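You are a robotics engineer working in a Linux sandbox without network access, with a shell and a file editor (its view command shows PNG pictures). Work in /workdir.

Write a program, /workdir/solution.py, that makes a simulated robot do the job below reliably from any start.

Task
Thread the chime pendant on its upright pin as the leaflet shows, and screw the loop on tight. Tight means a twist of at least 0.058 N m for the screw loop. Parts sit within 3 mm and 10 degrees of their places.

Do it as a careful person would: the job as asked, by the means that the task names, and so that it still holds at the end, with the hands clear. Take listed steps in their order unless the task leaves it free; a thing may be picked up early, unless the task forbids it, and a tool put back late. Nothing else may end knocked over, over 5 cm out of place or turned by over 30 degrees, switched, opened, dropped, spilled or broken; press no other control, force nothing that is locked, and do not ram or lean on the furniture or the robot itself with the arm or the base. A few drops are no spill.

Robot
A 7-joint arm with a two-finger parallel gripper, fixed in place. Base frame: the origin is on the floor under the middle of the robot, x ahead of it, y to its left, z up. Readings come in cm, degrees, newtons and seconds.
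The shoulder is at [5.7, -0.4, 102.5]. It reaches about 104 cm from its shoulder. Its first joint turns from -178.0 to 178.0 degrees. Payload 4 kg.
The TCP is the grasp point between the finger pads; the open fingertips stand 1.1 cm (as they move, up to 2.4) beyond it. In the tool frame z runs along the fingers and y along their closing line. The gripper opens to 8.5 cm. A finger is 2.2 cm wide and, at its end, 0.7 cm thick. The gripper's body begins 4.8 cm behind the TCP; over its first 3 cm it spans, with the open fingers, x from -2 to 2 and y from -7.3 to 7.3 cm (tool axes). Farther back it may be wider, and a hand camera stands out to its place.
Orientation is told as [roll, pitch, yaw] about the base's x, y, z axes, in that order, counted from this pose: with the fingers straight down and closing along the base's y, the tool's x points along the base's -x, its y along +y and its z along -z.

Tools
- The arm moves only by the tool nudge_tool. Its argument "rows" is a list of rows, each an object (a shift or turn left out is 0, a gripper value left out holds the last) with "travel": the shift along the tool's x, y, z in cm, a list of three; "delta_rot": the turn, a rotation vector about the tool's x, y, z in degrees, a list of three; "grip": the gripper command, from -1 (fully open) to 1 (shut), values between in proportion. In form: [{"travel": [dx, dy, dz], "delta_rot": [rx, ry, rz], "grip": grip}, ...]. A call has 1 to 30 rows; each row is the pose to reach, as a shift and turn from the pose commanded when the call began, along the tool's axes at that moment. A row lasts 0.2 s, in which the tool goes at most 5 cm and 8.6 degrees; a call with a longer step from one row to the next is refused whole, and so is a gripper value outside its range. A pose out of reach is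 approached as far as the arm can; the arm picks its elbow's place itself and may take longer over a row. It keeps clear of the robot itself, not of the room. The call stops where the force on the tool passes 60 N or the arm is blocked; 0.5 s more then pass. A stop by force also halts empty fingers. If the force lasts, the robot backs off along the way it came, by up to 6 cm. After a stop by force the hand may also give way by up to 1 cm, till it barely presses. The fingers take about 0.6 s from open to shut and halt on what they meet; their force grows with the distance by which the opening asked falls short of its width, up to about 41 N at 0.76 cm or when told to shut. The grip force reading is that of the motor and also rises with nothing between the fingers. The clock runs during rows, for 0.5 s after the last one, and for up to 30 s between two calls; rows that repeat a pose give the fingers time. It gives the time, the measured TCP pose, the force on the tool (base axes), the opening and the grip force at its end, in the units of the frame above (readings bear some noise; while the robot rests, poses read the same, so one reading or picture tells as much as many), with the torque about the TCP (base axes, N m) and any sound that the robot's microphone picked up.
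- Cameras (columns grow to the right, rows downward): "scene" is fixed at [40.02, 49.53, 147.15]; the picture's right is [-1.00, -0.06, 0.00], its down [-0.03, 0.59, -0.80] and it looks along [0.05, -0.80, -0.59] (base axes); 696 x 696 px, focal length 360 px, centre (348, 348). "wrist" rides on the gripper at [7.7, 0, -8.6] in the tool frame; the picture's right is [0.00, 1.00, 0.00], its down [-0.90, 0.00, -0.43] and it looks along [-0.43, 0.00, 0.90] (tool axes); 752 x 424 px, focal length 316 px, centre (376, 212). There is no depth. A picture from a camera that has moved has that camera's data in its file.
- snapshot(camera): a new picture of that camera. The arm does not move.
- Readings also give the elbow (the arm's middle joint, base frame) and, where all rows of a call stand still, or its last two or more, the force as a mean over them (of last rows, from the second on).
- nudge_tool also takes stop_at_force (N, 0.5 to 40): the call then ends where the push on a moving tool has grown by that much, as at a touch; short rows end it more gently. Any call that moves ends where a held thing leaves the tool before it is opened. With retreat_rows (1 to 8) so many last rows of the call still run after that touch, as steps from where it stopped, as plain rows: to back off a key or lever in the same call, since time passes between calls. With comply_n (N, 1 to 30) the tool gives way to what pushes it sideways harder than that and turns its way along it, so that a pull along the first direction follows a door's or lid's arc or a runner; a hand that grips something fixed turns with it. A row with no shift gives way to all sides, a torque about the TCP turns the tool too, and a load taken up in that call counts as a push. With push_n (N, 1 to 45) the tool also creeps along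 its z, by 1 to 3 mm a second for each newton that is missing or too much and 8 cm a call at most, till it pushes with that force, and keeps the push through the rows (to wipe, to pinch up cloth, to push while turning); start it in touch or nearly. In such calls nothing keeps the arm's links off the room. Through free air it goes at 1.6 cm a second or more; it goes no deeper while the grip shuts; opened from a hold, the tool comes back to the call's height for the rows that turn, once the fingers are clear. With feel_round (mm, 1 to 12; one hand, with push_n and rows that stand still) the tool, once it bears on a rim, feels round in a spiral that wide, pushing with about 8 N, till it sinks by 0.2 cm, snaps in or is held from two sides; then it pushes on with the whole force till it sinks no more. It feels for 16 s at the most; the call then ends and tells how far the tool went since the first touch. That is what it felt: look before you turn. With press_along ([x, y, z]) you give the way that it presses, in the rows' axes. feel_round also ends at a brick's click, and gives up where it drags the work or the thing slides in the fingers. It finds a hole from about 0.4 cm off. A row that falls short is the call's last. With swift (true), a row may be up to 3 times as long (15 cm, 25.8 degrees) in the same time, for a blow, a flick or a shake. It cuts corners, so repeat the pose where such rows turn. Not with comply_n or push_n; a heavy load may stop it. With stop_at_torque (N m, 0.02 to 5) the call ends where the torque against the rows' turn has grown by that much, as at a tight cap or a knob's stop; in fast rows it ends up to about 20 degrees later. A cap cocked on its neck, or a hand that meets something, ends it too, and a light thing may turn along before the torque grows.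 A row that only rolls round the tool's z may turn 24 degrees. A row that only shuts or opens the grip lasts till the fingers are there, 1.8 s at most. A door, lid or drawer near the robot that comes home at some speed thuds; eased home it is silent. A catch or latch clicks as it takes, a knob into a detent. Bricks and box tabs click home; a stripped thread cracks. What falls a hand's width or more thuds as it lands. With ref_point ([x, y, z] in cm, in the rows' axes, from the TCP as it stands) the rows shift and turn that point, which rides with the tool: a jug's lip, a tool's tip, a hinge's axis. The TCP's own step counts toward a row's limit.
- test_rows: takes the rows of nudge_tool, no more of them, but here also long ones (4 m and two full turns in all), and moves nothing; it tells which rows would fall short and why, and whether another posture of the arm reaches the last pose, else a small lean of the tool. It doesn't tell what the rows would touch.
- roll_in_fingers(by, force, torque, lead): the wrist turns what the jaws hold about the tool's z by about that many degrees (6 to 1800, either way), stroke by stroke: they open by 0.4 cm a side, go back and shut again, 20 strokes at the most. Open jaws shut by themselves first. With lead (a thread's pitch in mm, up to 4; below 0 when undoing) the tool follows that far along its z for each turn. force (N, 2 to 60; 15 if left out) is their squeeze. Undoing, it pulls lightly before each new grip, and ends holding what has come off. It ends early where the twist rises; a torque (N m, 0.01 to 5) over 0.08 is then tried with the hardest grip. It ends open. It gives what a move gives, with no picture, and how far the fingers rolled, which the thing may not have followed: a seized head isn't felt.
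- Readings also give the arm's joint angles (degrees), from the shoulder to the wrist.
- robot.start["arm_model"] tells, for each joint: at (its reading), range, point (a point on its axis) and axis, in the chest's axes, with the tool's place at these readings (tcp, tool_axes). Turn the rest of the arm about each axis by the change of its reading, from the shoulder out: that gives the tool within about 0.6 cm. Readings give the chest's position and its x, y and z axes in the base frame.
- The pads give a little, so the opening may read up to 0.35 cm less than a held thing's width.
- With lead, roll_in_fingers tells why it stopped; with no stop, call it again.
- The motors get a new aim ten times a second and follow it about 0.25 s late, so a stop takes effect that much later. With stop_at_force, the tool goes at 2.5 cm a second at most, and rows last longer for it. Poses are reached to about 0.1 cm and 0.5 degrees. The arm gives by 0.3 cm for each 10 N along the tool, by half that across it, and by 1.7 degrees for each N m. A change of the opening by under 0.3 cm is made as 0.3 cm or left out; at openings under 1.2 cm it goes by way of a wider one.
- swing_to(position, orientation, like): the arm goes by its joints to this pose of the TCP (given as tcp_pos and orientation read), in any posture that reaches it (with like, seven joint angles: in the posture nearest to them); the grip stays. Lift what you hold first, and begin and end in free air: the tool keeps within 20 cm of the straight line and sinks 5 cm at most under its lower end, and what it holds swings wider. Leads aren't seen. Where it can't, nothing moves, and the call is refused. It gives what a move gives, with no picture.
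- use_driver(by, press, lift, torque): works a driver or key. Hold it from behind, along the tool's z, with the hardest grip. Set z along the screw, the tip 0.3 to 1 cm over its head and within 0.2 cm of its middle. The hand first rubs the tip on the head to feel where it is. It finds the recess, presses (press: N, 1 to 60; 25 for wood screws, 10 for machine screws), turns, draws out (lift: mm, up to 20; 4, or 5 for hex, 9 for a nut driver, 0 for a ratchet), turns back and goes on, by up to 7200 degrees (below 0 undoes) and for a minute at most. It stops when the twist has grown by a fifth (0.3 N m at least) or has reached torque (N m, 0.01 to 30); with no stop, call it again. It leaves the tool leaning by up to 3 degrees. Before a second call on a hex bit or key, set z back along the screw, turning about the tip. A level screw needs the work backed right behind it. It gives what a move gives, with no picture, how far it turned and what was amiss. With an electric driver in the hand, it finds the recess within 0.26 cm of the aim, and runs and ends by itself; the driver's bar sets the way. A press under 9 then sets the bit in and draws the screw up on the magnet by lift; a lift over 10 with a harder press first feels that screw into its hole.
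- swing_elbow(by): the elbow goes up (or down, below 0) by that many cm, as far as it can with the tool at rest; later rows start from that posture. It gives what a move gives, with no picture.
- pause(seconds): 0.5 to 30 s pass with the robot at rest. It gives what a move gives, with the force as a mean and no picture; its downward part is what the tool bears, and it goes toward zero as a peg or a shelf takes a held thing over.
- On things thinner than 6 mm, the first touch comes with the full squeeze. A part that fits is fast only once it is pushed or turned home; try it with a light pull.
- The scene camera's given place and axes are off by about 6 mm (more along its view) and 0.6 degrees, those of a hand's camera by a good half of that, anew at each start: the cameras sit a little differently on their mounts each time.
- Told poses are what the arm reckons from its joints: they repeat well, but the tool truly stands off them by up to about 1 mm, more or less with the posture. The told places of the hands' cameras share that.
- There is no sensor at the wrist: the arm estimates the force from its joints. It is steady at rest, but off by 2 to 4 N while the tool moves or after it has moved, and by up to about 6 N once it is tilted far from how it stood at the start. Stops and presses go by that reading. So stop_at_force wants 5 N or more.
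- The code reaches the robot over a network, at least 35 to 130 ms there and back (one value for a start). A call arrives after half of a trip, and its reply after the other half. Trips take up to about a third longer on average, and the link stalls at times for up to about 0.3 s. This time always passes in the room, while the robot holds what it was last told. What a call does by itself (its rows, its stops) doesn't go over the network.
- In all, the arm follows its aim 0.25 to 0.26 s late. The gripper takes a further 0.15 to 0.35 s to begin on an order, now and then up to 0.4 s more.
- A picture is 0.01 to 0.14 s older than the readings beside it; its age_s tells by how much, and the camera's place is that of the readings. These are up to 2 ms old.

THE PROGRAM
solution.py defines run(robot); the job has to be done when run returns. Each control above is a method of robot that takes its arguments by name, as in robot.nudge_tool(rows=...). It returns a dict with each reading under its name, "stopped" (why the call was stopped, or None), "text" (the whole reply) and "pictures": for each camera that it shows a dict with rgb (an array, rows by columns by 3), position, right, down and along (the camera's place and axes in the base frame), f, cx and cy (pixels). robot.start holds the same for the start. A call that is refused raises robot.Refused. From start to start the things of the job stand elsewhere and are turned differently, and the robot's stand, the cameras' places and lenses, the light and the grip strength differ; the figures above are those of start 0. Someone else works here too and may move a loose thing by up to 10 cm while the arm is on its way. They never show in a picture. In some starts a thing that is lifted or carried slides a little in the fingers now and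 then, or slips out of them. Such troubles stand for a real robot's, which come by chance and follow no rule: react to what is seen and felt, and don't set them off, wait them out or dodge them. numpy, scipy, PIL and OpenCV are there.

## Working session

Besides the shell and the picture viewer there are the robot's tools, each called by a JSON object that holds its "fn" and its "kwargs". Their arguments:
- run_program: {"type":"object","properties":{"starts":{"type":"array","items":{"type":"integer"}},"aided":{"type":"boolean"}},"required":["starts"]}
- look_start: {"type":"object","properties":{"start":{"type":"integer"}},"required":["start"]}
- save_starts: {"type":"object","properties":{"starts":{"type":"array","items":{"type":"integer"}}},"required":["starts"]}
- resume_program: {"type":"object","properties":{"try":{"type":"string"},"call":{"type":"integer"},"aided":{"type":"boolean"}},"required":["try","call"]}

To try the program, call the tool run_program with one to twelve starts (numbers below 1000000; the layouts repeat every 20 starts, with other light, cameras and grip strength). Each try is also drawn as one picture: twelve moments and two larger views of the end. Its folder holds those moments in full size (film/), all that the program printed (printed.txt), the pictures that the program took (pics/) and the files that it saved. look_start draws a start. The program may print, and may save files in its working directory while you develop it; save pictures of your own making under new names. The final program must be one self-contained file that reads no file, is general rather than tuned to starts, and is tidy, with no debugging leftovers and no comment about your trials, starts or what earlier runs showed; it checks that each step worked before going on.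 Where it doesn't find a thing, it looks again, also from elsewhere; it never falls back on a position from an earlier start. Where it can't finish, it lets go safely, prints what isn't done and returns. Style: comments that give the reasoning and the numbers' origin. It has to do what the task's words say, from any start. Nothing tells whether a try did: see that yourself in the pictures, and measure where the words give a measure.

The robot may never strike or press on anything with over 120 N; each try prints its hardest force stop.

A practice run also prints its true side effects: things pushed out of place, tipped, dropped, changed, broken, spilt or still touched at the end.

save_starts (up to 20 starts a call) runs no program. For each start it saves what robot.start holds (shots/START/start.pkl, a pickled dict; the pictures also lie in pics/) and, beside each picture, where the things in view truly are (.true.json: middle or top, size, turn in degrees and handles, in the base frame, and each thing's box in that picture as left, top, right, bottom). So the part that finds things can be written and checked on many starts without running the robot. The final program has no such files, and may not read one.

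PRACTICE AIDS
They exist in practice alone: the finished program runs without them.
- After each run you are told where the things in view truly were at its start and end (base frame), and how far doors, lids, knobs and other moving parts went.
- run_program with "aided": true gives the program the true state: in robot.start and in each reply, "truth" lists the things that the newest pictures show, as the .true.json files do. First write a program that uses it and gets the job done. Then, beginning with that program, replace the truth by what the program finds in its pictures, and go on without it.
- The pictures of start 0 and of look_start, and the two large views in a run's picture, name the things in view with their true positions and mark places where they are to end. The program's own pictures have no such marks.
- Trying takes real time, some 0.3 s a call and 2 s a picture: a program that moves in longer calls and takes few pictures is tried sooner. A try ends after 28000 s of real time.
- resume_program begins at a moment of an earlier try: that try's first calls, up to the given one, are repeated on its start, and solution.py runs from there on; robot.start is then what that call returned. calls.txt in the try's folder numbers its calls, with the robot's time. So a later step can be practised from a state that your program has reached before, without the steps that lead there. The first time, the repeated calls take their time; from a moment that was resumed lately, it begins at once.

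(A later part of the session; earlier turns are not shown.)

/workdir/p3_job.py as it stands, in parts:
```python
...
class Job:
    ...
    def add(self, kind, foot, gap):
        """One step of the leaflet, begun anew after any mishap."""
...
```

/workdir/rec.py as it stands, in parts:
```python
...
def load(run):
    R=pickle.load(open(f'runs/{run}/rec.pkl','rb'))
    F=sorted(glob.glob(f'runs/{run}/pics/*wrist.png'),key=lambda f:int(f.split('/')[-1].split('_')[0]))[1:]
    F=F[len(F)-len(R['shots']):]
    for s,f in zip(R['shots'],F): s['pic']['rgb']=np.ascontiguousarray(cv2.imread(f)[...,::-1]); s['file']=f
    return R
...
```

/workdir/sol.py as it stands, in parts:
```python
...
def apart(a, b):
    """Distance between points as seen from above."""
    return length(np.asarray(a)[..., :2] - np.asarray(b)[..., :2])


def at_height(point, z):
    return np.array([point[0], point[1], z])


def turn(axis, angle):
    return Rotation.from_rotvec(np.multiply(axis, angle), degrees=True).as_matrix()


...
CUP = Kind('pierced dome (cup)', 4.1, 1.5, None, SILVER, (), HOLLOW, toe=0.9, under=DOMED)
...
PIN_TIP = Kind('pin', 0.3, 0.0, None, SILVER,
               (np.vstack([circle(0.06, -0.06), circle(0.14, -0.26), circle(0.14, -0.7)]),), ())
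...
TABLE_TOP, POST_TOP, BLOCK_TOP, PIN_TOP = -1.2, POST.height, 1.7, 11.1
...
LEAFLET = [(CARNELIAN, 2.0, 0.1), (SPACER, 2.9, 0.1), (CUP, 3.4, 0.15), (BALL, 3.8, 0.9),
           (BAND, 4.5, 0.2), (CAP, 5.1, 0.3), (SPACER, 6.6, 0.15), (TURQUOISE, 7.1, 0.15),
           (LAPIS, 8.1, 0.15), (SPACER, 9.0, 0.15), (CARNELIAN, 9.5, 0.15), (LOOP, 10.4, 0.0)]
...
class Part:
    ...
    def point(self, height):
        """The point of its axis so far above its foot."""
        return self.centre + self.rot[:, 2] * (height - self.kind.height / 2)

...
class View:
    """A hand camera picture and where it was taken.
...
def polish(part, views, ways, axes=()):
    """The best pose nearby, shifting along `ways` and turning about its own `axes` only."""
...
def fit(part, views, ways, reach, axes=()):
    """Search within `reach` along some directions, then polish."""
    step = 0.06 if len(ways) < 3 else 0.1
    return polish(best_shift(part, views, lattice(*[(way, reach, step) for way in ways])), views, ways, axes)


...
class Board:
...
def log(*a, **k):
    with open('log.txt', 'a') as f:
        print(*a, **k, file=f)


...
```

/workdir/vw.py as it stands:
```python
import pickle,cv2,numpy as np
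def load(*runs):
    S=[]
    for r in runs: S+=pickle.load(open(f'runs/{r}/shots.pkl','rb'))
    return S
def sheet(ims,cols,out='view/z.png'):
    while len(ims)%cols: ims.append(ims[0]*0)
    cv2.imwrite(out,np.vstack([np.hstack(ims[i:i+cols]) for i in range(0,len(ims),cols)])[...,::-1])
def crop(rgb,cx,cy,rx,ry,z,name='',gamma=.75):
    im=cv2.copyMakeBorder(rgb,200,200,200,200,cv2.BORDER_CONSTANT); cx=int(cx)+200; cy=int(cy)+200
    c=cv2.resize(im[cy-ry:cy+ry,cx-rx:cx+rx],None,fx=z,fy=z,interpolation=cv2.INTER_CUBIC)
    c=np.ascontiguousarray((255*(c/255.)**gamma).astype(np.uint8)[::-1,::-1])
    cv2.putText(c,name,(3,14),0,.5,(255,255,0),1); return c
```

```bash
cd /workdir && cat p2_arm.py
```

```text
# ------------------------------------------------------------------ the arm

DOWN = np.diag([-1.0, 1.0, -1.0])      # the tool's axes when roll, pitch and yaw read zero
CAMERA = np.array([7.69, 0, -8.605])   # the hand camera in the tool frame
PALM = 4.8                             # the gripper's body begins so far behind the TCP
WRIST, ARM_LENGTH = 30.95, 72.6        # from the arm model: TCP to wrist, and wrist to shoulder at most
PLAY = 1.2                             # by so much the fingers open wider than the part they take
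TOUCH = 6                              # N; just above the error of the force reading


def attitude(yaw, pitch=0, roll=0):
    """The tool's axes. A pitch below 0 swings the fingers away from the camera's side."""
    return turn(Z, yaw) @ turn(Y, pitch) @ turn(X, roll) @ DOWN


def leaning(rot):
    """Whether the fingers point other than straight down."""
    return angle_between(rot[:, 2], -Z) > 5


def swing(a, b):
    """The turn from axes a to axes b, as a rotation vector in a."""
    return Rotation.from_matrix(a.T @ b).as_rotvec(degrees=True)


def fingertip(opening):
    """How far the fingertips stand beyond the TCP: 1.1 when open, more as their links swing in."""
    return 1.1 + np.sqrt(5.715 ** 2 - (opening / 2 - 0.55) ** 2) - 4.356


def hand_gap(points, position, rot, width):
    """How near some points come to the hand as it closes in, fingers first, on a part of that width."""
    tip, jaw = fingertip(width), (width + PLAY) / 2
    # Boxes in the tool frame that are open toward the arm: x from, x to, half of y, z to.
    back, front, side, end = np.array([(-1.1, 1.1, jaw + 0.7, tip),        # fingers
                                       (-2, 2, jaw + 2.7, tip - 3.5),      # their links
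                                       (-2, 2, 7.3, -PALM),                # body
                                       (-6.5, 4.5, 4.6, -7.3),             # wrist
                                       (0, 10.7, 3, -7.3)]).T              # camera
    x, y, z = ((points - position) @ rot).T[:, :, None]
    return np.max([back - x, x - front, np.abs(y) - side, z - end], axis=0).min()


def grip_command(opening):
    return float(np.clip(1 - 2 * opening / 8.5, -1, 1))


class Arm:
    """Moves to poses in the base frame.

    Rows count from the pose last commanded, which isn't told. `aim` keeps track of it and is
    drawn toward each reading, so that small errors don't add up.
    """

    def __init__(self, robot):
        self.robot = robot
        self.shoulder = np.array(robot.start['chest position']) + 6 * X
        self.note(robot.start)

    def note(self, reply, aim=None, aim_rot=None):
        self.reply, self.position, self.opening = reply, np.array(reply['tcp_pos']), reply['width']
        self.rot = attitude(*reply['orientation'][::-1])
        self.arrived = (aim is not None and not reply['stopped'] and length(self.position - aim) < 0.35
                        and length(swing(aim_rot, self.rot)) < 1.5)
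        self.aim, self.aim_rot = self.position, self.rot
        if self.arrived:
            self.aim = aim + 0.4 * (self.position - aim)
            self.aim_rot = aim_rot @ turn(swing(aim_rot, self.rot), 0.4)

    def azimuth(self, point):
        return np.degrees(np.arctan2(*(point - self.shoulder)[1::-1]))

    def heading(self, position, rot):
        """The yaw counted from the line to the shoulder. The last joint allows 0 to 360, no more."""
        return (np.degrees(np.arctan2(-rot[0, 1], rot[1, 1])) - self.azimuth(position)) % 360

    def attitude(self, position, heading, pitch=0, roll=0):
        return attitude(self.azimuth(position) + heading, pitch, roll)

    def row(self, position, spin):
        return {'travel': ((position - self.aim) @ self.aim_rot).tolist(), 'delta_rot': spin.tolist()}

    def reaches(self, position, rot):
        """Whether the arm gets to a pose, with the wrist turning the way that `travel` takes."""
        poses = [*self.halfway(position, rot), (position, rot)]
        return 'would fall short' not in self.robot.test_rows(
            rows=[self.row(p, swing(self.aim_rot, r)) for p, r in poses])['text']

    def halfway(self, position, rot):
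        """A pose to pass if the shortest turn could run the last joint into its stop."""
        ends, middle = [self.heading(self.aim, self.aim_rot), self.heading(position, rot)], (self.aim + position) / 2
        return [(middle, self.attitude(middle, np.mean(ends)))] if np.ptp(ends) > 140 else []

    def within_reach(self, position, rot):
        """The position, drawn in toward the shoulder if the arm is too short for it."""
        wrist = position - WRIST * rot[:, 2] - self.shoulder
        excess = length(wrist[:2]) - np.sqrt(max(ARM_LENGTH ** 2 - wrist[2] ** 2, 0))
        return position - max(excess, 0) * unit(at_height(wrist, 0))

    def move(self, *positions, rot=None, opening=None, step=3.5, **options):
        """One call along straight lines through some positions; tells whether it got there."""
        rot = self.aim_rot if rot is None else rot
        spin, path = swing(self.aim_rot, rot), [self.aim]
        for position in positions:
            count = np.clip(max(length(position - path[-1]) / step, length(spin) / 7), 1, 28 // len(positions))
            path += list(np.linspace(path[-1], position, int(np.ceil(count)) + 1)[1:])
        rows = []
        for position, share in zip(path[1:], np.linspace(0, 1, len(path))[1:]):
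            position = self.within_reach(position, self.aim_rot @ turn(spin, share))
            rows.append(self.row(position, spin * share))
        if opening is not None:
            rows[0]['grip'] = grip_command(opening)
        self.note(self.robot.nudge_tool(rows=rows + rows[-1:] * 2, **options), position, rot)
        if 'left the tool' in (self.reply['stopped'] or ''):
            raise Mishap('it slipped out of the fingers')
        return self.arrived

    def travel(self, position, rot=None, opening=None, step=3.5):
        """A move through free air, which has to arrive."""
        rot = self.aim_rot if rot is None else rot
        for middle, middle_rot in self.halfway(position, rot):
            self.move(middle, rot=middle_rot)
        if not any(self.move(position, rot=rot, opening=opening, step=step) for _ in range(4)):
            raise Mishap('the arm could not get to where it was needed')

    def settle(self, position):
        """Arrive to within 0.4 mm. The joints stick, so each correction comes with a little hop."""
        self.travel(position, step=1.5)
        for _ in range(4):
            if apart(self.position, position) < 0.04:
                break
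            goal = at_height(self.aim + 0.7 * (position - self.position), position[2])
            self.move(goal + 0.3 * Z, goal)

    def feel(self, goal, step=0.4):
        """Gently along a line to a position; False if something is in the way.

        The force reading is noisy, so a touch counts only if it comes again at the same place.
        """
        way, rot, touched = unit(goal - self.aim + 1e-6), self.aim_rot, np.inf
        for _ in range(4):
            arrived = self.move(goal, rot=rot, step=step, stop_at_force=TOUCH)
            left = (goal - self.position) @ way
            if arrived or left < 0.1:
                return True
            if left > touched - 0.15:
                break
            touched = left
            self.move(goal - (left + 0.3) * way, rot=rot)
        return False

    def rise(self, z):
        if self.position[2] < z:
            self.travel(at_height(self.aim, z))

    def grip(self, opening):
        self.note(self.robot.nudge_tool(rows=[{'grip': grip_command(opening)}]), self.aim, self.aim_rot)

    def twist(self):
        """The torque about the vertical, as a mean over some readings at rest."""
        return np.mean([self.robot.pause(seconds=0.5)['wrist_torque'][2] for _ in range(4)])

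    def picture(self):
        return self.robot.snapshot(camera='wrist')['pictures']['wrist']
```

```bash
cd /workdir && cat p3_job.py
```

```text
# ------------------------------------------------------------------ the job

SIGHT = turn(Y, -12) @ Z    # in the tool frame: the middle of the picture rows above the fingers
CRUISE = 15.2               # TCP height over the felt at which fingers and load clear the pin
LOW = 6.6                   # and at which they clear the loose parts, and the palm the pin
TIGHT = 0.058               # N m, as the task asks
FLIP = (-40, 80)            # pitches at which a dome is taken and let go so that it falls over

# Stations of the camera: the place along the board that it looks at, then heading, pitch and roll.
# Turns reveal the camera's sideways error, tilts the one along the tool.
SURVEY = [(-16, 35, 0, 0), (-15, 55, -10, -20), (-10, 30, -20, 0), (0, 25, 0, 0), (6, 25, -20, 0),
          (16, 25, -12, 18), (17, 25, -5, 0), (15, 70, 0, 0), (0, 90, -10, -15), (-12, 135, 0, 0)]
CLOSE_UP = [(0, 30, 0, 0), (0, 65, -12, -18), (0, 30, -18, 18), (0, 120, 0, -15)]
AROUND_PIN = [(0, 45, 0, 0), (0, 90, 0, 0), (0, 135, 0, 0)]


def levelling_pitch(held):
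    """The pitch that stands a part upright, given in the tool frame."""
    return np.degrees(np.arctan2(held.rot[0, 2], -held.rot[2, 2]))


def threadable(held, skew=0.1):
    """Whether the arm can bring a part upright onto the pin, with its axis at most so skew to the jaws."""
    pitch = levelling_pitch(held)
    return abs(held.rot[1, 2]) < skew and (abs(pitch) < 1 if held.kind.wide else -40 < pitch < 110)


class Job:
    def __init__(self, robot):
        self.robot, self.arm = robot, Arm(robot)
        self.board = self.pin = None
        self.mount, self.drift = np.zeros(6), np.zeros(3)
        self.loose = []       # the parts still to be threaded, where they were last seen
        self.fixed = None     # points on the pin, its block, the parts' posts and the leaflet
        self.done = 0         # steps of the leaflet that are finished
        self.held = None      # the part in the fingers, in the tool frame
        self.gripped = None   # that part where it was gripped, and the view of it then
        self.set_pitch = 0    # the pitch at which that part is to be put down, should it come to that

    # ---- looking

    def view(self, picture=None):
        return View(picture or self.arm.picture(), self.mount, self.drift, self.board.balance)

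    def tour(self, centre, distance, stations):
        """Takes the camera to each station in turn, or as near as the arm gets."""
        arm, board = self.arm, self.board
        arm.rise(board.z + CRUISE)
        for along, *angles in stations:
            target = centre + turn(Z, board.yaw) @ Y * along
            rot = arm.attitude(target, *angles)
            position = target - rot @ (CAMERA + distance * SIGHT)
            position[2] = max(position[2], board.z + CRUISE)
            for position, rot in [*arm.halfway(position, rot), (position, rot)]:
                arm.move(position, rot=rot, opening=8.5)
            yield arm.picture()

    def overview(self):
        """A picture of the whole board: looks down in front of the robot, then to either side."""
        arm = self.arm
        high = arm.shoulder[2] + 18
        arm.move(at_height(arm.aim, max(arm.aim[2], high)))
        # In this posture the elbow is up, and the last joint is in its middle at a heading of 180.
        arm.note(self.robot.swing_to(position=[42, 0, high], orientation=[0, 0, 25],
                                     like=[0, 10, 0, 80, 0, 90, -155]))
        for azimuth, pitch in ((0, -5), (-20, -15), (0, -25), (15, -8), (35, -15), (-40, -8), (-65, -15), (60, -15)):
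            position = at_height(arm.shoulder + turn(Z, azimuth) @ X * 35, high)
            arm.move(position, rot=attitude(azimuth + 18, pitch), opening=8.5)
            picture = arm.picture()
            if self.board_in(picture):
                return picture
        raise Failure('the bead board was not found')

    def board_in(self, picture):
        return find_board(View(picture, self.mount, self.drift))

    def prepare(self, overview):
        """Calibrates the hand camera, and finds the pin and the parts that are still to be threaded."""
        arm, kinds, pictures, axes, offsets = self.arm, self.wanted(), [], [], []
        self.board = self.board_in(overview)
        for distance in (27, 24, 31):
            for picture in self.tour(self.board.centre, distance, SURVEY):
                pictures.append(picture)
                axes.append(np.c_[arm.rot, X, Y])
                offsets.append(picture['position'] - arm.position)
            # The camera's told place is the TCP, plus a vector in the tool, plus a level drift.
            self.drift[:2] = np.linalg.lstsq(np.vstack(axes), np.hstack(offsets), rcond=None)[0][3:]
            self.mount, features = calibrate(pictures)
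            self.board = board = self.board_in(overview) or self.board
            views = [self.view(picture) for picture in pictures]
            self.pin = Part(PIN_TIP, board.centre + PIN_TOP * Z, np.eye(3))
            self.loose = find_parts(kinds, views, board, [self.pin] + self.threaded())
            # The parts stand on posts of one height, so together they tell the felt's height best.
            board.centre[2] = np.median([board.z] * 2 + [p.bottom - POST_TOP for p in self.loose])
            self.pin = find_pin(views, board)
            if self.pin and len(self.loose) == len(kinds):
                break
        if not self.pin:
            raise Failure('the pin was not found')
        self.loose = [rested(part, views, board) for part in self.loose]
        foot = at_height(self.pin.centre, board.z)
        block = foot + grid(BLOCK_TOP * Z, BLOCK_SIZE / 2, 0.5).reshape(-1, 3) @ turn(Z, -board.yaw)
        pin = [foot + circle(0.3, z, 4) for z in np.arange(PIN_TOP + 0.3, BLOCK_TOP, -1)]
        # Band and cap lie on bars as wide as a post and 4.8 long, across the board.
        posts = [at_height(p.centre, board.z) + circle(POST.width / 2, POST_TOP, 8) + shift for p in self.loose
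                 for shift in lattice((turn(Z, board.yaw) @ X, 2 * (p.kind in (BAND, CAP)), 0.5))]
        self.fixed = np.vstack([block, *pin, *posts, find_leaflet(features, board)])
        log('board', self.board, 'pin', self.pin.centre, round(self.pin.score, 2), 'mount', self.mount, self.drift, len(pictures), len(self.loose))

    def check_board(self):
        """If the board has been pushed, everything on it has to be found anew."""
        overview = self.overview()
        board = self.board_in(overview)
        if apart(board.centre, self.board.centre) > 0.6 or abs(board.yaw - self.board.yaw) > 1.5:
            self.prepare(overview)

    def search(self, kind, near):
        """Finds a missing part: close to where it was, else anywhere on and around the board."""
        def look(centre, distance, stations, count):
            views = [self.view(p) for p in self.tour(at_height(centre, self.board.z), distance, stations)]
            parts = find_parts([kind] * count, views, self.board, self.loose + self.threaded(), fallen=True)
            return [rested(part, views, self.board) for part in parts]

        def places():
            if near is not None:
                yield near
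            for distance in (27, 38):
                yield from (p.centre for p in look(self.board.centre, distance, SURVEY, 3))

        doubtful = []
        for place in places():
            found = look(place, 24, CLOSE_UP, 1)
            if found and apart(found[0].centre, place) > 5:    # the fit is best in the pictures' middle
                found = look(found[0].centre, 24, CLOSE_UP, 1)
            for p in found: log('found', kind.name, p.centre, round(p.tilt), p.rot[:, 2], round(p.score, 2))
            if found and found[0].score > SURE:
                return found[0]
            doubtful += found
        if not doubtful:
            raise Failure(f'a {kind.name} was not found')
        return max(doubtful, key=lambda p: p.score)

    def seek_hole(self, ball):
        """Looks at a fallen ball from all round, as far as there is room, till its hole shows well."""
        arm, position, best = self.arm, at_height(ball.centre, self.board.z + LOW), replace(ball, score=0)
        for heading in range(20, 341, 64):
            rot = arm.attitude(position, heading)
            if best.score < 0.35 and hand_gap(self.obstacles(), position, rot, BALL.width) > 0.5 \
                    and arm.reaches(position, rot):
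                self.approach(position, rot, BALL.width + PLAY)
                view = self.view()
                best = max(best, by_hole(fit(ball, [view], (X, Y), 0.3), view), key=lambda p: p.score)
                log('hole', heading, round(best.score, 2), round(best.tilt), best.rot[:, 2], end='; ')
        return replace(ball, rot=np.eye(3) if best.upright else best.rot)

    def wanted(self):
        return [kind for kind, _, _ in LEAFLET[self.done:]]

    def on_pin(self, kind, foot):
        return Part(kind, at_height(self.pin.centre, self.board.z + foot + kind.height / 2), np.eye(3))

    def threaded(self):
        return [self.on_pin(kind, foot) for kind, foot, _ in LEAFLET[:self.done]]

    def seated(self, kind, foot):
        """Whether a part of this kind is seen on the pin, with its foot at that height."""
        place = self.on_pin(kind, foot)
        for picture in itertools.chain([None], self.tour(place.centre, 20, AROUND_PIN)):
            view = self.view(picture)
            seen = fit(place, [view], (Z,), 1.0)
            log('seat', round(seen.centre[2] - place.centre[2], 2), round(seen.score, 2), has_colour(seen, [view]))
            if seen.score > CLEAR and length(seen.centre - place.centre) < 0.45 and has_colour(seen, [view]):
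                return True
        return False

    # ---- picking up and putting down

    def obstacles(self):
        return np.vstack([self.fixed, *[p.rims()[::2] for p in self.loose + self.threaded()]])

    def plan_grip(self, part):
        """A pose in which the hand takes the part and touches nothing else, and its pitch.

        Best is straight down, with the jaws square to the part's axis: so it can be threaded as it is.
        Next to the pin or the block, the hand may have to lean or use the edge of its pads.
        """
        arm, kind, axis = self.arm, part.kind, part.rot[:, 2]
        lying = not part.upright and not kind.wide
        contact = part.centre if lying else part.point(kind.toe + 0.3)
        ground = self.board.z + (TABLE_TOP if part.bottom < self.board.z + TABLE_TOP / 2 else 0)
        lowest = max(contact[2] - (0.55 if lying else 0.3), ground + 0.12)    # for the fingertips
        felt = grid(at_height(contact, self.board.z - 0.2), 4, 0.4)
        points = np.vstack([self.obstacles(), felt[self.board.margin(felt) > -0.2]])
        away = apart(points, part.centre)
        points = points[(away < 15) & ((away > kind.width / 2) | (points[:, 2] > part.centre[2] + 1))]
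        square = (np.degrees(np.arctan2(axis[1], axis[0])) - arm.azimuth(contact) + np.array([0, 180])) % 360
        headings = [h for h in (*np.arange(20, 341, 10), *square) if 12 < h < 348]
        plans = []
        for heading, pitch, offset in itertools.product(headings, (0, 12, -12, 25, -25, FLIP[0]), (0, 0.75, -0.75)):
            rot = arm.attitude(contact, heading, pitch)
            # How deep the contact lies in the pads when their lower corner is at its lowest.
            depth = (contact[2] - lowest - 1.1 * abs(rot[2, 0]) - offset * rot[2, 0]) / -rot[2, 2]
            if depth < -0.1:
                continue
            position = contact - rot @ [offset, 0, fingertip(kind.width) - depth]
            if part.overturned:
                fitting = pitch == FLIP[0]
            else:
                fitting = pitch == offset == 0 and threadable(part.relative(position, rot))
            gap = min(hand_gap(points, position, rot, kind.width), 0.3)
            cost = 200 * (not fitting) - 1000 * gap + abs(pitch) + 20 * abs(offset) + heading / 20
            plans.append((cost, gap, position, rot, pitch))
        for _, gap, position, rot, pitch in sorted(plans, key=lambda plan: plan[0])[:60]:
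            if gap > -0.15 and arm.reaches(position, rot):
                log('plan', round(gap, 2), round(arm.heading(position, rot)), pitch, ((contact - position) @ rot)[0].round(2), end=' ')
                return position, rot, pitch
        raise Failure(f'the {kind.name} lies where the fingers can not take it')

    def approach(self, position, rot, opening=None):
        """Over the pin's height to a pose."""
        arm, cruise = self.arm, self.board.z + CRUISE
        if leaning(rot) or leaning(arm.rot):    # the wrist may hang lower than the fingers
            cruise += 4
        arm.rise(cruise)
        arm.travel(at_height(position, max(position[2], cruise)), rot, opening, step=2 if self.held else 3.5)
        if position[2] < cruise:
            arm.travel(position)

    def pick(self, part):
        """Grips a part, after a last look at it from just above."""
        arm, kind = self.arm, part.kind
        position, rot, pitch = self.plan_grip(part)
        self.approach(position - (5 if pitch else 3.5) * rot[:, 2], rot, kind.width + PLAY)
        view = self.view()
        seen = fit(part, [view], (X, Y), 0.5, () if part.upright or kind is BALL else (X, Y))
        log('hover', kind.name[-12:], (seen.centre - part.centre)[:2], round(seen.score, 2), end=' ')
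        if seen.score < CLEAR or apart(seen.centre, part.centre) > 0.3:
            raise Mishap('it is not where it was')
        position = position + seen.centre - part.centre
        fitting = pitch == 0 and threadable(part.relative(position, rot))
        if kind is BALL:
            hole = by_hole(seen, view)
            log('hole', round(hole.score, 2), round(hole.tilt), hole.rot[:, 2], end=' ')
            seen = replace(seen, rot=np.eye(3) if hole.upright else hole.rot)
            fitting = pitch == 0 and hole.score > 0.2 and threadable(seen.relative(position, rot), 0.25)
        arm.travel(position - (kind.height + 0.3) * rot[:, 2])
        if not arm.feel(position):
            raise Mishap('something is in the way of the fingers')
        self.held = seen.relative(arm.position, rot)
        self.held.centre[1] = 0    # the jaws push it to their middle
        self.set_pitch = FLIP[1] if pitch == FLIP[0] and part.overturned else pitch
        arm.grip(kind.width - 0.3)
        if arm.reply['grip_force'] < 12:    # N; usually that gives about 18
            arm.grip(0)
        if not self.holding() or fitting and abs(arm.opening - kind.width) > 0.11:    # the pads give by half of that
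            self.release()
            raise Mishap('the fingers did not close on its width')
        view, seen = self.view(), self.held.moved(arm.position, rot)
        if kind is not LOOP:    # which mirrors the fingers and so loses its outline
            seen = fit(seen, [view], (X, Y), 0.3)
        self.held, self.gripped = seen.relative(arm.position, rot), (seen, view)
        log('grip', self.held.centre, round(self.held.score, 2), arm.opening, round(arm.reply['grip_force']), end=' ')
        if abs(self.held.centre[0]) > 0.4 or not fitting:
            raise Mishap('it has to be set down for a better grip')

    def holding(self):
        """Empty fingers either reach the opening asked and go slack, or shut altogether."""
        return self.held is not None and self.arm.reply['grip_force'] > 5 and self.arm.opening > 0.2

    def lift(self):
        """Eases the held part off whatever it is on, and raises it over the loose parts."""
        self.arm.travel(self.arm.aim + 1.2 * Z, step=0.5)
        self.withdraw(LOW)

    def withdraw(self, height=CRUISE):
        """Up to a height over the felt; a leaning hand first backs out along its fingers."""
        arm = self.arm
        if leaning(arm.rot) and arm.position[2] < self.board.z + height:
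            arm.travel(arm.aim - 4 * arm.aim_rot[:, 2])
        arm.rise(self.board.z + height)

    def carry(self, position, rot):
        self.approach(position, rot)
        if not self.holding():
            raise Mishap('it slipped out of the fingers')

    def release(self):
        if self.held:
            self.arm.grip(self.held.kind.width + 0.6)
        self.held = None
        self.withdraw()

    def working(self, point, pitch):
        """The hand's attitude for threading and putting down: the camera looks along the board.

        The more the fingers are raised, the more they point outward, to keep the wrist within its range.
        """
        return self.arm.attitude(point, 90 + pitch / 4.5, pitch)

    def put_down(self):
        """Sets the held part on the felt where it has the most room; returns where."""
        arm, board, points, plans = self.arm, self.board, self.obstacles(), []
        width = self.held.kind.width
        spots = grid(board.centre, 24, 1.0).reshape(-1, 3)
        for spot in spots[(board.margin(spots) > 2) & (apart(spots, arm.shoulder) < 63)]:
            rot = self.working(spot, self.set_pitch)
            part = self.held.moved(0 * Z, rot)
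            # The lowest of the part, the pads' corners, and the wrist's and the camera's with 1 cm to spare.
            corners = [(1.1, 0, fingertip(width)), (-1.1, 0, fingertip(width)), (-7.5, 0, -7.3), (11.7, 0, -7.3)]
            position = at_height(spot - part.centre, board.z - min(part.bottom - 0.05, (corners @ rot[2]).min() - 0.12))
            room = min(apart(points, spot).min(), board.margin(spot), apart(spot, self.pin.centre) - 6,
                       hand_gap(points, position, rot, width) + 3)
            plans.append((room, spot, position, rot))
        _, spot, position, rot = max(plans, key=lambda plan: plan[0])
        self.lift()
        self.carry(position + 1.5 * Z, rot)
        arm.feel(position, step=0.2)
        self.release()
        return spot

    def recover(self):
        """Empties the hand; returns where the part is likely to be."""
        if self.holding():
            with contextlib.suppress(Mishap):
                return self.put_down()
        near = self.arm.position
        self.release()
        return near

    # ---- threading

    def check_grip(self, view):
        moved = slide(*self.gripped, view)
        log(f'slide {moved:.2f}', end=' ')
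        if abs(moved) > 0.11:    # the measure's own error stays under that
            raise Mishap('it moved in the fingers')

    def thread(self, depth):
        """Brings the held part's hole over the pin's tip and sinks it so far onto it.

        Returns the TCP at which the foot is level with the tip.
        """
        arm, held, kind = self.arm, self.held, self.held.kind
        part, view = self.gripped
        in_camera = part.relative(view.eye, view.rot)
        axis = held.rot[:, 2]
        pitch = min(levelling_pitch(held), 95)    # more brings the wrist too low
        rot = self.working(self.pin.centre, pitch) @ turn(np.cross(axis, unit(axis * [1, 0, 1])), np.degrees(1))
        if leaning(rot):    # the arm's reckoning differs in this posture, so two views take the tip's height anew
            stations = [self.pin.centre - rot @ (3, side, 5) for side in (-2.5, 2.5)]
        else:    # right above the pin, just so high that the camera sees the tip past the part's near edge
            hang, share = held.point(0)[2], kind.width / 2 / CAMERA[0]
            stations = [self.pin.centre + Z * (hang + (share * (hang - CAMERA[2]) + 0.4) / (1 - share))]
        self.lift()
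        along = self.board.local(arm.position)[1] - self.board.local(self.pin.centre)[1]
        if abs(along) > 6:    # stay low as long as can be, so that a fall would be short and end on bare felt
            arm.travel(at_height(self.pin.centre + turn(Z, self.board.yaw) @ Y * np.sign(along) * 7, arm.aim[2]), step=2)
        self.carry(stations[0], rot)
        views = [self.view()]
        for station in stations[1:]:
            arm.travel(station)
            views.append(self.view())
        self.check_grip(views[-1])
        tip = fit(self.pin, views, (X, Y, Z)[:len(views) + 1], 0.3)
        log('pitch', round(pitch), 'tip', (tip.centre - self.pin.centre), round(tip.score, 2), end=' ')
        if tip.score < CLEAR:
            tip = self.pin
        hole = in_camera.moved(views[-1].eye, views[-1].rot).point(kind.mouth)
        level = arm.position + tip.centre - hole
        if leaning(rot):
            arm.rise(level[2] + 1.5)
            arm.travel(level + 1.5 * Z)
        arm.settle(level + 0.3 * Z)
        if not arm.feel(at_height(arm.aim, level[2] - depth), step=0.15):
            raise Mishap('it met the tip of the pin')
        self.check_grip(self.view())
        return level + kind.mouth * Z

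    def slide_down(self, level, foot, gap):
        """Takes the part down the pin till it is home, or as far as the hand can follow."""
        arm, lean = self.arm, abs(self.arm.aim_rot[2, 0])
        if leaning(arm.rot):    # the pads' edges stand out below the part, and the wrist hangs low
            z = max(level[2] - PIN_TOP + foot + gap + lean, level[2] - 2.5)
        else:    # the pin's tip nears the palm
            z = max(level[2] - PIN_TOP + foot + gap, self.pin.centre[2] - PALM + 0.4)
        # If it binds on the way, it is well on the pin by then, and slides on by itself when let go.
        if not arm.feel(at_height(arm.aim, min(z, arm.aim[2])), step=0.5) and arm.position[2] > max(z, level[2] - 1) + 0.2:
            raise Mishap('it does not slide down the pin')
        self.check_grip(self.view())    # one that has missed the pin is turned aside by it
        self.release()

    def screw(self, level, foot):
        """Runs the loop down its thread by its barrel, which slips in the fingers once it is snug."""
        arm = self.arm
        if leaning(arm.rot):    # it stays on the tip by itself while the hand comes round to above it
            self.release()
            level = self.pin.centre + (LOOP.toe + fingertip(LOOP.width)) * Z
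            self.approach(level + 2 * Z, self.working(level, 0), LOOP.width + PLAY)
            self.view()
            arm.settle(level - 0.3 * Z)
        home = level[2] - PIN_TOP + foot
        for _ in range(6):    # it takes about six turns of 0.7 mm
            arm.note(self.robot.roll_in_fingers(by=720, force=15, torque=0.07, lead=0.7))
            snug = 'rose' in arm.reply['text']
            log('\nroll', arm.position - at_height(level, home), arm.reply['orientation'], snug, arm.reply['t'], end=' ')
            arm.travel(at_height(level, max(arm.position[2], home)), self.working(level, 0), LOOP.width + 1)
            if snug:
                break
        self.release()
        return level

    def tighten(self, level, foot):
        """Turns the loop by its flat eye, as with a spanner, till the twist is measured to be enough."""
        arm, place = self.arm, self.on_pin(LOOP, foot).centre
        loop = examine(LOOP, [self.view(p) for p in self.tour(place, 17, AROUND_PIN)], place, False)
        log('\neye', loop and (loop.centre - place, loop.spin, loop.score))
        spin = loop.spin if loop else 0    # failing that, the jaws line the eye up as they shut
        position = at_height(level, self.board.z + foot + 1.1 + fingertip(0.3))    # the barrel ends at 0.8
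        heading, twists = 120 + (spin - arm.azimuth(place) - 120) % 180, []
        self.approach(position + 2 * Z, arm.attitude(place, heading), LOOP.width + 1)
        arm.settle(position)
        for _ in range(14):
            if heading < 35:
                heading += 180
                arm.travel(position, arm.attitude(place, heading))
            arm.grip(0)
            shut = arm.opening
            if shut < 0.15:
                raise Mishap('the fingers closed on nothing')
            heading -= 15    # adds about 0.02 N m
            arm.move(position, rot=arm.attitude(place, heading))
            # The torque reading has an offset, so what counts is how it drops when the fingers let go.
            twist, pried = arm.twist(), arm.opening > shut + 0.2
            arm.grip(LOOP.width + 1)
            twists.append(twist - arm.twist())
            log(f'twist {twists[-1]:.3f} {shut} {pried:d}', end='; ')
            # One reading may be off by 0.1, so three count, and only after a quarter turn. An eye 1.2 wide
            # that pries apart jaws of 15 N or more bears over 0.1 N m, and would follow them no further.
            if pried or len(twists) >= 6 and np.median(twists[-3:]) > 1.35 * TIGHT:
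                self.withdraw()
                return
        raise Failure('the loop did not come tight')

    def next_part(self, kind, near):
        """Takes a part of this kind off the list, unless one is missing: that is looked for first."""
        if sum(p.kind is kind for p in self.loose) < self.wanted().count(kind):
            self.check_board()
        same = [p for p in self.loose if p.kind is kind]
        if len(same) < self.wanted().count(kind):
            part = self.search(kind, near)
            return self.seek_hole(part) if kind is BALL else part
        self.loose.remove(same[0])
        return same[0]

    def add(self, kind, foot, gap):
        """One step of the leaflet, begun anew after any mishap."""
        near = None
        for _ in range(10):
            try:
                self.pick(self.next_part(kind, near))
                if kind is LOOP:
                    self.tighten(self.screw(self.thread(0.3), foot), foot)
                    return
                self.slide_down(self.thread(0.5), foot, gap)
                near = self.pin.centre
            except Mishap as mishap:
                print(f'Step {self.done + 1}, {kind.name}: {mishap}.')
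                log(f'\nMISHAP {len(self.robot.calls)} {mishap}')
                near = self.recover()
            if apart(near, self.pin.centre) < 4 and kind is not LOOP and self.seated(kind, foot):
                return
        raise Failure(f'the {kind.name} could not be brought to its place')


def log(*a, **k):
    with open('log.txt', 'a') as f:
        print(*a, **k, file=f)


def run(robot):
    job = Job(robot)
    try:
        job.prepare(job.overview())
        for step in LEAFLET:
            job.add(*step)
            job.done += 1
        print('The pendant is threaded and its loop is tight.')
    except (Failure, Mishap, robot.Refused) as failure:
        print(f'Stopped: {failure}. Not done:', ', '.join(kind.name for kind in job.wanted()))
        if job.pin:
            with contextlib.suppress(Mishap, robot.Refused):
                job.recover()
```

```bash
cd /workdir && cat dbg.py drop.py lg.sh ed.py rec.py tr.py u2.py u6.py; ls runs | tail -20
```

```text
# ---- development recorder
import pickle as _pk, sys as _sys
_run = run
class _Rec:
    def __init__(s, r): s._r = r; s.start = r.start; s.Refused = r.Refused; s.shots = []; s.last = r.start; s.calls = []
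    def __getattr__(s, n):
        f = getattr(s._r, n)
        def g(**k):
            r = f(**k); fr = _sys._getframe(1); st = []
            while fr and fr.f_code.co_name != 'run': st.append(fr.f_code.co_name); fr = fr.f_back
            where = '<'.join(x for x in st if not x.startswith('<'))
            if n == 'snapshot':
                s.shots.append(dict(name=where, step=getattr(JOB[0], 'done', None) if JOB else None, pic={a: b for a, b in r['pictures']['wrist'].items() if a != 'rgb'}, truth=r.get('truth'), last={a: b for a, b in s.last.items() if a not in ('pictures', 'truth')}, call=len(s.calls) + 1))
            else:
                s.last = r
                if r.get('stopped'): log('  stop', len(s.calls) + 1, where, r['tcp_pos'], r['force'], r['width'], r['stopped'][:60])
            s.calls.append((n, where, k, {a: b for a, b in r.items() if a != 'pictures'}))
            return r
        return g
JOB = []
_init = Job.__init__
def _i(self, robot): JOB.append(self); _init(self, robot)
Job.__init__ = _i
_move = Arm.move
def _m(self, *p, **k):
    ok = _move(self, *p, **k)
    if not ok and not self.reply['stopped']: log('  short', len(self.robot.calls), np.round(p[-1], 1), self.position, self.reply['orientation'], self.reply['joint angles'])
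    return ok
Arm.move = _m
def run(robot):
    np.set_printoptions(suppress=True, linewidth=200, precision=2)
    rec = _Rec(robot)
    try: _run(rec)
    finally:
        j = JOB[0]
        _pk.dump(dict(shots=rec.shots, calls=rec.calls, mount=getattr(j, 'mount', None), drift=getattr(j, 'drift', None), board=(lambda b: b and (b.centre, b.yaw, b.balance))(getattr(j, 'board', None))), open('rec.pkl', 'wb'))


# ---- deliberate drops for practice
DROPS = __DROPS__
_st = dict(rng=None, dropped=set(), count=None)
_ga = _Rec.__getattr__
def _g(s, n):
    g = _ga(s, n)
    if n != 'nudge_tool': return g
    def h(**k):
        j = JOB[0]; rows = k['rows']
        if j.held is None or j.done not in DROPS or j.done in _st['dropped'] or 'travel' not in rows[0] or 'stop_at_force' in k: return g(**k)
        if _st['rng'] is None: _st['rng'] = np.random.default_rng(int(abs(j.mount).sum() * 1e6) + __SEED__)
        if _st['count'] is None: _st['count'] = int(_st['rng'].integers(0, __MAXROW__))
        if _st['count'] >= len(rows):
            _st['count'] -= len(rows); return g(**k)
        i = _st['count']; _st['count'] = None; _st['dropped'].add(j.done)
        rows[i] = dict(rows[i], grip=grip_command(j.held.kind.width + 0.5))
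        r = dict(g(rows=rows[:i + 4])); r['stopped'] = 'the held thing left the tool'
        log('\nDROP', j.held.kind.name, 'at', np.round(np.array(r['tcp_pos']) - at_height(j.pin.centre, j.board.z), 1))
        j.held = None
        return r
    return h
_Rec.__getattr__ = _g
#!/bin/sh
for d in "$@"; do echo == $d; tail -n +2 runs/$d/log.txt | grep -v '^$' | sed 's/move<_m<//; s/the force on the tool.*//; s/stopped in row/row/; s/h<//' | grep -v '^plan 0.3 [0-9]* 0 0.0 hover[^A-Z]* pitch 0 [^A-Z]* True$' | cut -c1-240; done
def sub(f,*pairs):
    s=open(f).read()
    for a,b in zip(pairs[::2],pairs[1::2]):
        assert s.count(a)==1,(s.count(a),a)
        s=s.replace(a,b)
    open(f,'w').write(s)
def between(f,a,b,new):
    s=open(f).read(); i=s.index(a); j=s.index(b,i); open(f,'w').write(s[:i]+new+s[j:])
import pickle,glob,cv2,numpy as np
from vw import sheet
np.set_printoptions(suppress=True,linewidth=220,precision=2)
def load(run):
    R=pickle.load(open(f'runs/{run}/rec.pkl','rb'))
    F=sorted(glob.glob(f'runs/{run}/pics/*wrist.png'),key=lambda f:int(f.split('/')[-1].split('_')[0]))[1:]
    F=F[len(F)-len(R['shots']):]
    for s,f in zip(R['shots'],F): s['pic']['rgb']=np.ascontiguousarray(cv2.imread(f)[...,::-1]); s['file']=f
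    return R
def truth_pin(R):
    for s in R['shots']:
        for t in s['truth'] or []:
            if t['name']=='bead board': return np.array(t['centre'][:2])
def face(v,P,half,n=300,gamma=.7):
    d=(P-v.eye)/np.linalg.norm(P-v.eye); a=v.rot[:,0]-d*(d@v.rot[:,0]) if abs(d[2])>.985 else np.cross([0,0,1],d); a=-a/np.linalg.norm(a); b=np.cross(d,a)
    g=(np.arange(n)+.5)/n*2*half-half; Q=P+g[None,:,None]*a+g[:,None,None]*b
    uv=v.pixel(Q).astype(np.float32); im=cv2.remap(v.rgb,uv[...,0],uv[...,1],cv2.INTER_CUBIC)
    im=(255*np.clip(im/max(np.percentile(im,99.5),1),0,1)**gamma).astype(np.uint8)
    def to(px):
        X=v.ray(px); X=v.eye+X*(((P-v.eye)@d)/(X@d))[...,None]-P
        return (np.stack([X@a,X@b],-1)+half)/(2*half)*n-.5
    return np.ascontiguousarray(im),to
def dots(im,uv,col=(0,255,0),r=1):
    for p in uv: cv2.circle(im,tuple(int(round(x*16)) for x in p),r*16,col,-1,cv2.LINE_AA,4)
def label(im,t): cv2.putText(im,t,(3,13),0,.45,(255,255,0),1); return im
import pickle,sys,numpy as np
from sol import attitude
np.set_printoptions(suppress=True,linewidth=220,precision=2)
R=pickle.load(open(f'runs/{sys.argv[1]}/rec.pkl','rb')); name=sys.argv[2]; a,b=map(int,sys.argv[3:5])
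last=None
for i,(n,where,k,r) in enumerate(R['calls'],1):
    if 'tcp_pos' in r and n!='snapshot': last=r
    if not a<=i<=b or n=='test_rows': continue
    T=[t for t in r.get('truth') or [] if name in t['name']]
    p=np.array(last['tcp_pos']); Rm=attitude(*last['orientation'][::-1]); s=''
    if T:
        t=min(T,key=lambda t:np.linalg.norm(t['centre']-p)); s=f"{t['centre']} t{t['tilt']} y{t['yaw']} hand{(t['centre']-p)@Rm}"
    w=where.replace('move<_m<','').split('<')
    print(i,n[:4],'<'.join(w[:2]),*([round(r['t'],1),p,last['orientation'][2],'w',last['width'],round(last['grip_force']),last['force'][2],'STOP' if r['stopped'] else ''] if n!='snapshot' else []),s)
import sys,time
from sol import *
from rec import *
R=load(sys.argv[1])
S=[s for s in R['shots'] if 'overview' in s['name']]
print([s['call'] for s in S])
ims=[]
for s in S[:2]:
    v=View(s['pic']); b=find_board(v); print(b)
    im=s['pic']['rgb'].copy()
    if b:
        c=b.centre+np.array([[8.5,23,0],[8.5,-23,0],[-8.5,-23,0],[-8.5,23,0]])@turn(Z,-b.yaw)
        cv2.polylines(im,[np.int32(v.pixel(c))],True,(255,0,0))
    smooth = cv2.blur(v.rgb, (5, 5)) + 1
    green = smooth[..., 1] / np.sqrt(smooth[..., 0] * smooth[..., 2])
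    g=np.uint8(np.clip((green-0.95)*1500,0,255))
    ims+=[im,np.dstack([g]*3)]
sheet(ims,2)
import sys,time
from sol import *
from rec import *
R=load(sys.argv[1]); name=sys.argv[2]
b=Board(*R['board'])
ims=[]
for a,c in eval(sys.argv[3]):
  for s in R['shots']:
    if not a<=s['call']<=c: continue
    T=[t for t in s['truth'] if name in t['name']]
    if not T: continue
    v=View(s['pic'],R['mount'],R['drift'],b.balance)
    im,to=face(v,np.array(T[0]['centre']),1.3,n=200,gamma=.9); ims.append(label(im,f"{s['call']} t{T[0]['tilt']} y{T[0]['yaw']:.0f} d{length(v.eye-T[0]['centre']):.0f}"))
sheet(ims,6)
018_start9
019_start0
020_start15
020_start16
020_start17
021_start15
021_start16
021_start17
022_start12
022_start23
022_start28
022_start3
022_start30
022_start35
023_start35
023_start41
023_start42
023_start43
023_start44
023_start45
```

```bash
cd /workdir && grep -m3 "stop" runs/023_start43/log.txt | cut -c1-250; python - <<'E'
import pickle
R=pickle.load(open('runs/023_start43/rec.pkl','rb'))
print({r['stopped'] for n,w,k,r in R['calls'] if r.get('stopped')})
import glob,re
S=set()
for f in glob.glob('runs/02*/rec.pkl'):
    R=pickle.load(open(f,'rb'))
    for n,w,k,r in R['calls']:
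        if r.get('stopped'): S.add((n,'stop_at_force' in k,re.sub(r'[\d.]+','#',r['stopped'])))
for s in S: print(s)
E
ls *.py | tr '\n' ' '; ls runs | wc -l
```

```text
  stop 292 move<_m<tour<prepare<check_board<next_part<add [53.59, -7.65, 90.77] [-2.8, 1.6, 4.0] 8.56 stopped in row 12: the force on the tool passed its limit at
  stop 294 move<_m<tour<prepare<check_board<next_part<add [53.72, -8.21, 90.42] [-2.9, 1.0, 5.0] 8.56 stopped in row 3: the force on the tool passed its limit at 
  stop 296 move<_m<tour<prepare<check_board<next_part<add [53.71, -8.2, 90.43] [-4.5, 0.2, 7.5] 8.6 stopped in row 3: the force on the tool passed its limit at 
{'stopped in row 3: the force on the tool passed its limit at 68 N (the readings are from after the stop); the commanded pose is now the measured one', 'stopped in row 4: the force on the tool passed its limit at 80 N (the readings are from after the stop); the commanded pose is now the measured one', 'stopped in row 5: the force on the tool passed its limit at 80 N (the readings are from after the stop); the commanded pose is now the measured one', 'stopped in row 4: the force on the tool passed its limit at 77 N (the readings are from after the stop); the commanded pose is now the measured one', 'stopped in row 3: the force on the tool passed its limit at 82 N (the readings are from after the stop); the commanded pose is now the measured one', 'stopped in row 3: the force on the tool passed its limit at 60 N (the readings are from after the stop); the commanded pose is now the measured one', 'stopped in row 3: the force on the tool passed its limit at 91 N (the readings are from after the stop); the commanded pose is now the measured one', 'stopped in row 3: the force on the tool passed its limit at 65 N (the readings are from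 after the stop); the commanded pose is now the measured one', 'stopped in row 7: the force on the tool passed its limit at 74 N (the readings are from after the stop); the commanded pose is now the measured one', 'stopped in row 3: the force on the tool passed its limit at 72 N (the readings are from after the stop); the commanded pose is now the measured one', 'stopped in row 5: the force on the tool passed its limit at 68 N (the readings are from after the stop); the commanded pose is now the measured one', 'stopped in row 3: the force on the tool passed its limit at 89 N (the readings are from after the stop); the commanded pose is now the measured one', 'stopped in row 3: the force on the tool passed its limit at 62 N (the readings are from after the stop); the commanded pose is now the measured one', 'stopped in row 12: the force on the tool passed its limit at 81 N (the readings are from after the stop); the commanded pose is now the measured one', 'stopped in row 3: the force on the tool passed its limit at 80 N (the readings are from after the stop); the commanded pose is now the measured one', 'stopped in row 2: the force on the tool passed its limit at 68 N (the readings are from after the stop); the commanded pose is now the measured one', 'stopped in row 3: the force on the tool passed its limit at 69 N (the readings are from after the stop); the commanded pose is now the measured one', 'stopped in row 4: the force on the tool passed its limit at 64 N (the readings are from after the stop); the commanded pose is now the measured one', 'stopped in row 3: the force on the tool passed its limit at 67 N (the readings are from after the stop); the commanded pose is now the measured one', 'stopped in row 12: the force on the tool passed its limit at 80 N (the readings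 are from after the stop); the commanded pose is now the measured one', 'stopped in row 3: the force on the tool passed its limit at 70 N (the readings are from after the stop); the commanded pose is now the measured one', 'stopped in row 3: the force on the tool passed its limit at 61 N (the readings are from after the stop); the commanded pose is now the measured one', 'stopped in row 4: the force on the tool passed its limit at 67 N (the readings are from after the stop); the commanded pose is now the measured one', 'stopped in row 2: the force on the tool passed its limit at 60 N (the readings are from after the stop); the commanded pose is now the measured one', 'stopped in row 3: the force on the tool passed its limit at 77 N (the readings are from after the stop); the commanded pose is now the measured one', 'stopped in row 6: the force on the tool passed its limit at 70 N (the readings are from after the stop); the commanded pose is now the measured one', 'stopped in row 3: the force on the tool passed its limit at 75 N (the readings are from after the stop); the commanded pose is now the measured one', 'stopped in row 2: the held thing left the tool; the commanded pose is now the measured one', 'stopped in row 3: the force on the tool passed its limit at 88 N (the readings are from after the stop); the commanded pose is now the measured one'}
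('roll_in_fingers', False, 'the twist at the wrist rose to the torque asked for')
('nudge_tool', True, "stopped in row #: the force on the tool changed by as much as was asked; the commanded pose now lies on the row's line, as far along as the tool got")
('nudge_tool', False, 'stopped in row #: the held thing left the tool; the commanded pose is now the measured one')
('nudge_tool', False, 'stopped in row #: the force on the tool passed its limit at # N (the readings are from after the stop); the commanded pose is now the measured one')
an1.py an2.py an3.py cal.py data.py dbg.py drop.py ed.py fit.py kin.py lib0.py lib1.py old_gather.py p1_v3.py p1_vision.py p2_arm.py p2_v2.py p3_job.py p3_v2.py p3_v3.py rec.py sol.py solution.py t1.py t2.py t3.py t4.py t5.py t6.py t7.py tr.py tune.py tune2.py u1.py u10.py u11.py u2.py u3.py u4.py u5.py u6.py u7.py u8.py u9.py v1.py v2.py v3.py v4.py vw.py 66
```

```bash
cd /workdir && cat > u9.py <<'E'
import sys,glob
from sol import *
from rec import *
for run in sorted(glob.glob('runs/02[0-9]_*')):
    run=run[5:]
    try: R=load(run)
    except Exception as e: continue
    b=Board(*R['board'])
    S=[s for s in R['shots'] if s['step']==4 and s['name'].startswith('picture<view<thread')]
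    if len(S)<2: continue
    s=S[-2]; v=View(s['pic'],R['mount'],R['drift'],b.balance)
    tip=fit(Part(PIN_TIP,b.centre+PIN_TOP*Z,np.eye(3)),[v],(X,Y),0.8)
    cup=fit(Part(CUP,at_height(tip.centre,b.z+3.4+.75),np.eye(3)),[v],(X,Y),0.4)
    cup3=fit(cup,[v],(X,Y,Z),0.3)
    ct=polish(cup,[v],(X,Y),(X,Y))
    T=lambda s,n:[(t['centre'],t['tilt']) for t in s['truth'] or [] if n in t['name']]
    E=[s for s in R['shots'] if s['step']==4 and 'seated' in s['name']]
    print(run,(cup.centre-tip.centre)[:2],round(cup.score,2),'3d',(cup3.centre-tip.centre)[:2],round(cup3.centre[2]-cup.centre[2],2),'tilt',round(ct.tilt,1),(ct.point(1.45)-tip.centre)[:2], T(s,'cup'), E and T(E[0],'cup'), E and T(E[0],'band'))
E
python u9.py
```

```text
021_start16 [0.01 0.01] 1.23 3d [-0.01 -0.05] 0.2 tilt 2.3 [0. 0.] [] [] [([50.5, -5.3, 91.6], 0)]
022_start12 [0.04 0.05] 1.57 3d [0.04 0.02] 0.06 tilt 0.9 [0.04 0.04] [] [] [([55.5, -5.0, 96.2], 0)]
022_start23 [0.06 0.06] 1.64 3d [0.06 0.06] 0.01 tilt 0.2 [0.06 0.06] [] [] [([65.5, 4.9, 96.2], 0)]
022_start28 [-0.09  0.09] 1.46 3d [-0.09  0.07] 0.08 tilt 1.3 [-0.09  0.08] [] [] [([50.5, -5.0, 96.2], 0)]
022_start3 [-0.01  0.09] 1.69 3d [-0.01  0.07] 0.07 tilt 0.8 [-0.    0.09] [] [] [([65.5, 5.0, 96.2], 0)]
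022_start30 [-0.01  0.09] 1.55 3d [-0.01  0.05] 0.1 tilt 1.3 [-0.01  0.07] [] [] [([50.6, 5.0, 96.2], 0)]
023_start35 [-0.01 -0.05] 1.53 3d [-0.02 -0.1 ] 0.18 tilt 1.5 [-0.01 -0.06] [] [] [([60.5, -10.0, 96.2], 0)]
023_start41 [0.01 0.08] 1.54 3d [0.01 0.02] 0.15 tilt 1.8 [0.01 0.06] [] [] [([55.6, 0.0, 96.2], 0)]
023_start42 [-0.1   0.07] 1.69 3d [-0.11  0.05] 0.09 tilt 1.4 [-0.1   0.07] [] [] [([60.8, 0.0, 96.3], 6)]
023_start43 [-0.25  0.24] 0.03 3d [-0.25  0.24] 0.01 tilt 15.9 [-0.43  0.2 ] [] [] [([65.5, 5.1, 96.2], 0)]
023_start44 [0.   0.06] 1.68 3d [0.01 0.03] 0.08 tilt 1.4 [0.01 0.05] [] [] [([50.6, 5.0, 96.2], 0)]
023_start45 [0.04 0.09] 1.8 3d [0.04 0.09] -0.01 tilt 0.3 [0.04 0.08] [] [] [([55.6, 5.0, 96.2], 0)]
```

```bash
cd /workdir && cat > u9.py <<'E'
import sys,glob
from sol import *
from rec import *
for run in sorted(glob.glob('runs/02[0-9]_*')):
    run=run[5:]
    try: R=load(run)
    except Exception as e: continue
    b=Board(*R['board'])
    L=open(f'runs/{run}/log.txt').readline()
    pin=np.array(L.split('pin [')[1].split(']')[0].split(),float)
    out=[]
    for step in (2,4,5):
        kind,foot,_=LEAFLET[step]
        S=[s for s in R['shots'] if s['step']==step and 'seated' in s['name']]
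        for s in S[:4]:
            v=View(s['pic'],R['mount'],R['drift'],b.balance)
            place=Part(kind,at_height(pin,b.z+foot+kind.height/2),np.eye(3))
            a=fit(place,[v],(Z,),1.0)
            c=max((fit(replace(place,rot=r),[v],(X,Y),0.4,(X,Y)) for r in [np.eye(3)]+[turn(Z,w)@turn(Y,9) for w in range(0,360,60)]),key=lambda p:p.score)
            T=[t['tilt'] for t in s['truth'] or [] if kind.name[-4:-1] in t['name']]
            out.append(f"{kind.name[-4:-1]} {a.score:.2f} | {c.score:.2f} t{c.tilt:.0f} {apart(c.centre,pin):.2f} {T}")
    print(run,' ;  '.join(out))
E
python u9.py
```

```text
020_start15 cup 1.55 | 1.45 t3 0.20 []
020_start16 
020_start17 Traceback (most recent call last):
  File "/workdir/u9.py", line 9, in <module>
    L=open(f'runs/{run}/log.txt').readline()
      ~~~~^^^^^^^^^^^^^^^^^^^^^^^
FileNotFoundError: [Errno 2] No such file or directory: 'runs/021_start15/log.txt'
```

```bash
cd /workdir && sed -i "s/runs\/02\[0-9\]_\*/runs\/02[2-9]_*/" u9.py && python u9.py
```

```text
022_start12 cup 1.61 | 1.66 t1 0.01 [] ;  ban 2.32 | 2.43 t1 0.04 [0] ;  cap 1.33 | 1.42 t1 0.05 []
022_start23 cup 1.05 | 1.78 t1 0.10 [] ;  ban 2.38 | 2.38 t1 0.01 [0] ;  cap 1.11 | 1.25 t2 0.04 []
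022_start28 cup 0.21 | 1.58 t1 0.13 [] ;  cup 0.54 | 1.74 t0 0.14 [] ;  cup 0.25 | 1.98 t1 0.14 [] ;  cup 0.87 | 2.04 t1 0.13 [] ;  ban 2.20 | 2.38 t1 0.06 [0] ;  cap 1.14 | 1.36 t2 0.08 []
022_start3 cup 1.56 | 1.78 t1 0.05 [] ;  ban 2.28 | 2.42 t1 0.08 [0] ;  cap 0.96 | 1.27 t1 0.09 []
022_start30 cup 1.69 | 1.71 t2 0.08 [] ;  ban 2.28 | 2.40 t1 0.08 [0] ;  cap 1.11 | 1.19 t2 0.03 []
022_start35 cup 1.35 | 1.64 t1 0.06 []
023_start35 cup 1.33 | 1.55 t1 0.08 [] ;  ban 2.32 | 2.39 t0 0.05 [0] ;  cap 1.12 | 1.39 t2 0.05 []
023_start41 cup 1.35 | 1.62 t1 0.07 [] ;  ban 2.23 | 2.38 t1 0.11 [0] ;  cap 0.97 | 1.23 t2 0.08 []
023_start42 cup 1.51 | 1.62 t1 0.04 [] ;  ban 1.07 | 2.40 t8 0.24 [6] ;  cap 0.16 | 1.27 t12 0.17 [] ;  cap 0.38 | 1.54 t10 0.10 [] ;  cap 0.29 | 1.46 t10 0.13 [] ;  cap 0.27 | 1.24 t12 0.16 []
023_start43 cup 0.03 | 0.09 t18 0.23 [] ;  ban 0.05 | 0.20 t29 0.63 [0] ;  cap 0.02 | 0.08 t20 0.46 []
023_start44 cup 1.49 | 1.75 t1 0.07 [] ;  ban 2.29 | 2.44 t1 0.05 [0] ;  cap 0.72 | 1.30 t2 0.07 []
023_start45 cup 1.62 | 1.76 t1 0.03 [] ;  ban 2.34 | 2.38 t1 0.05 [0] ;  cap 1.29 | 1.29 t2 0.04 []
```

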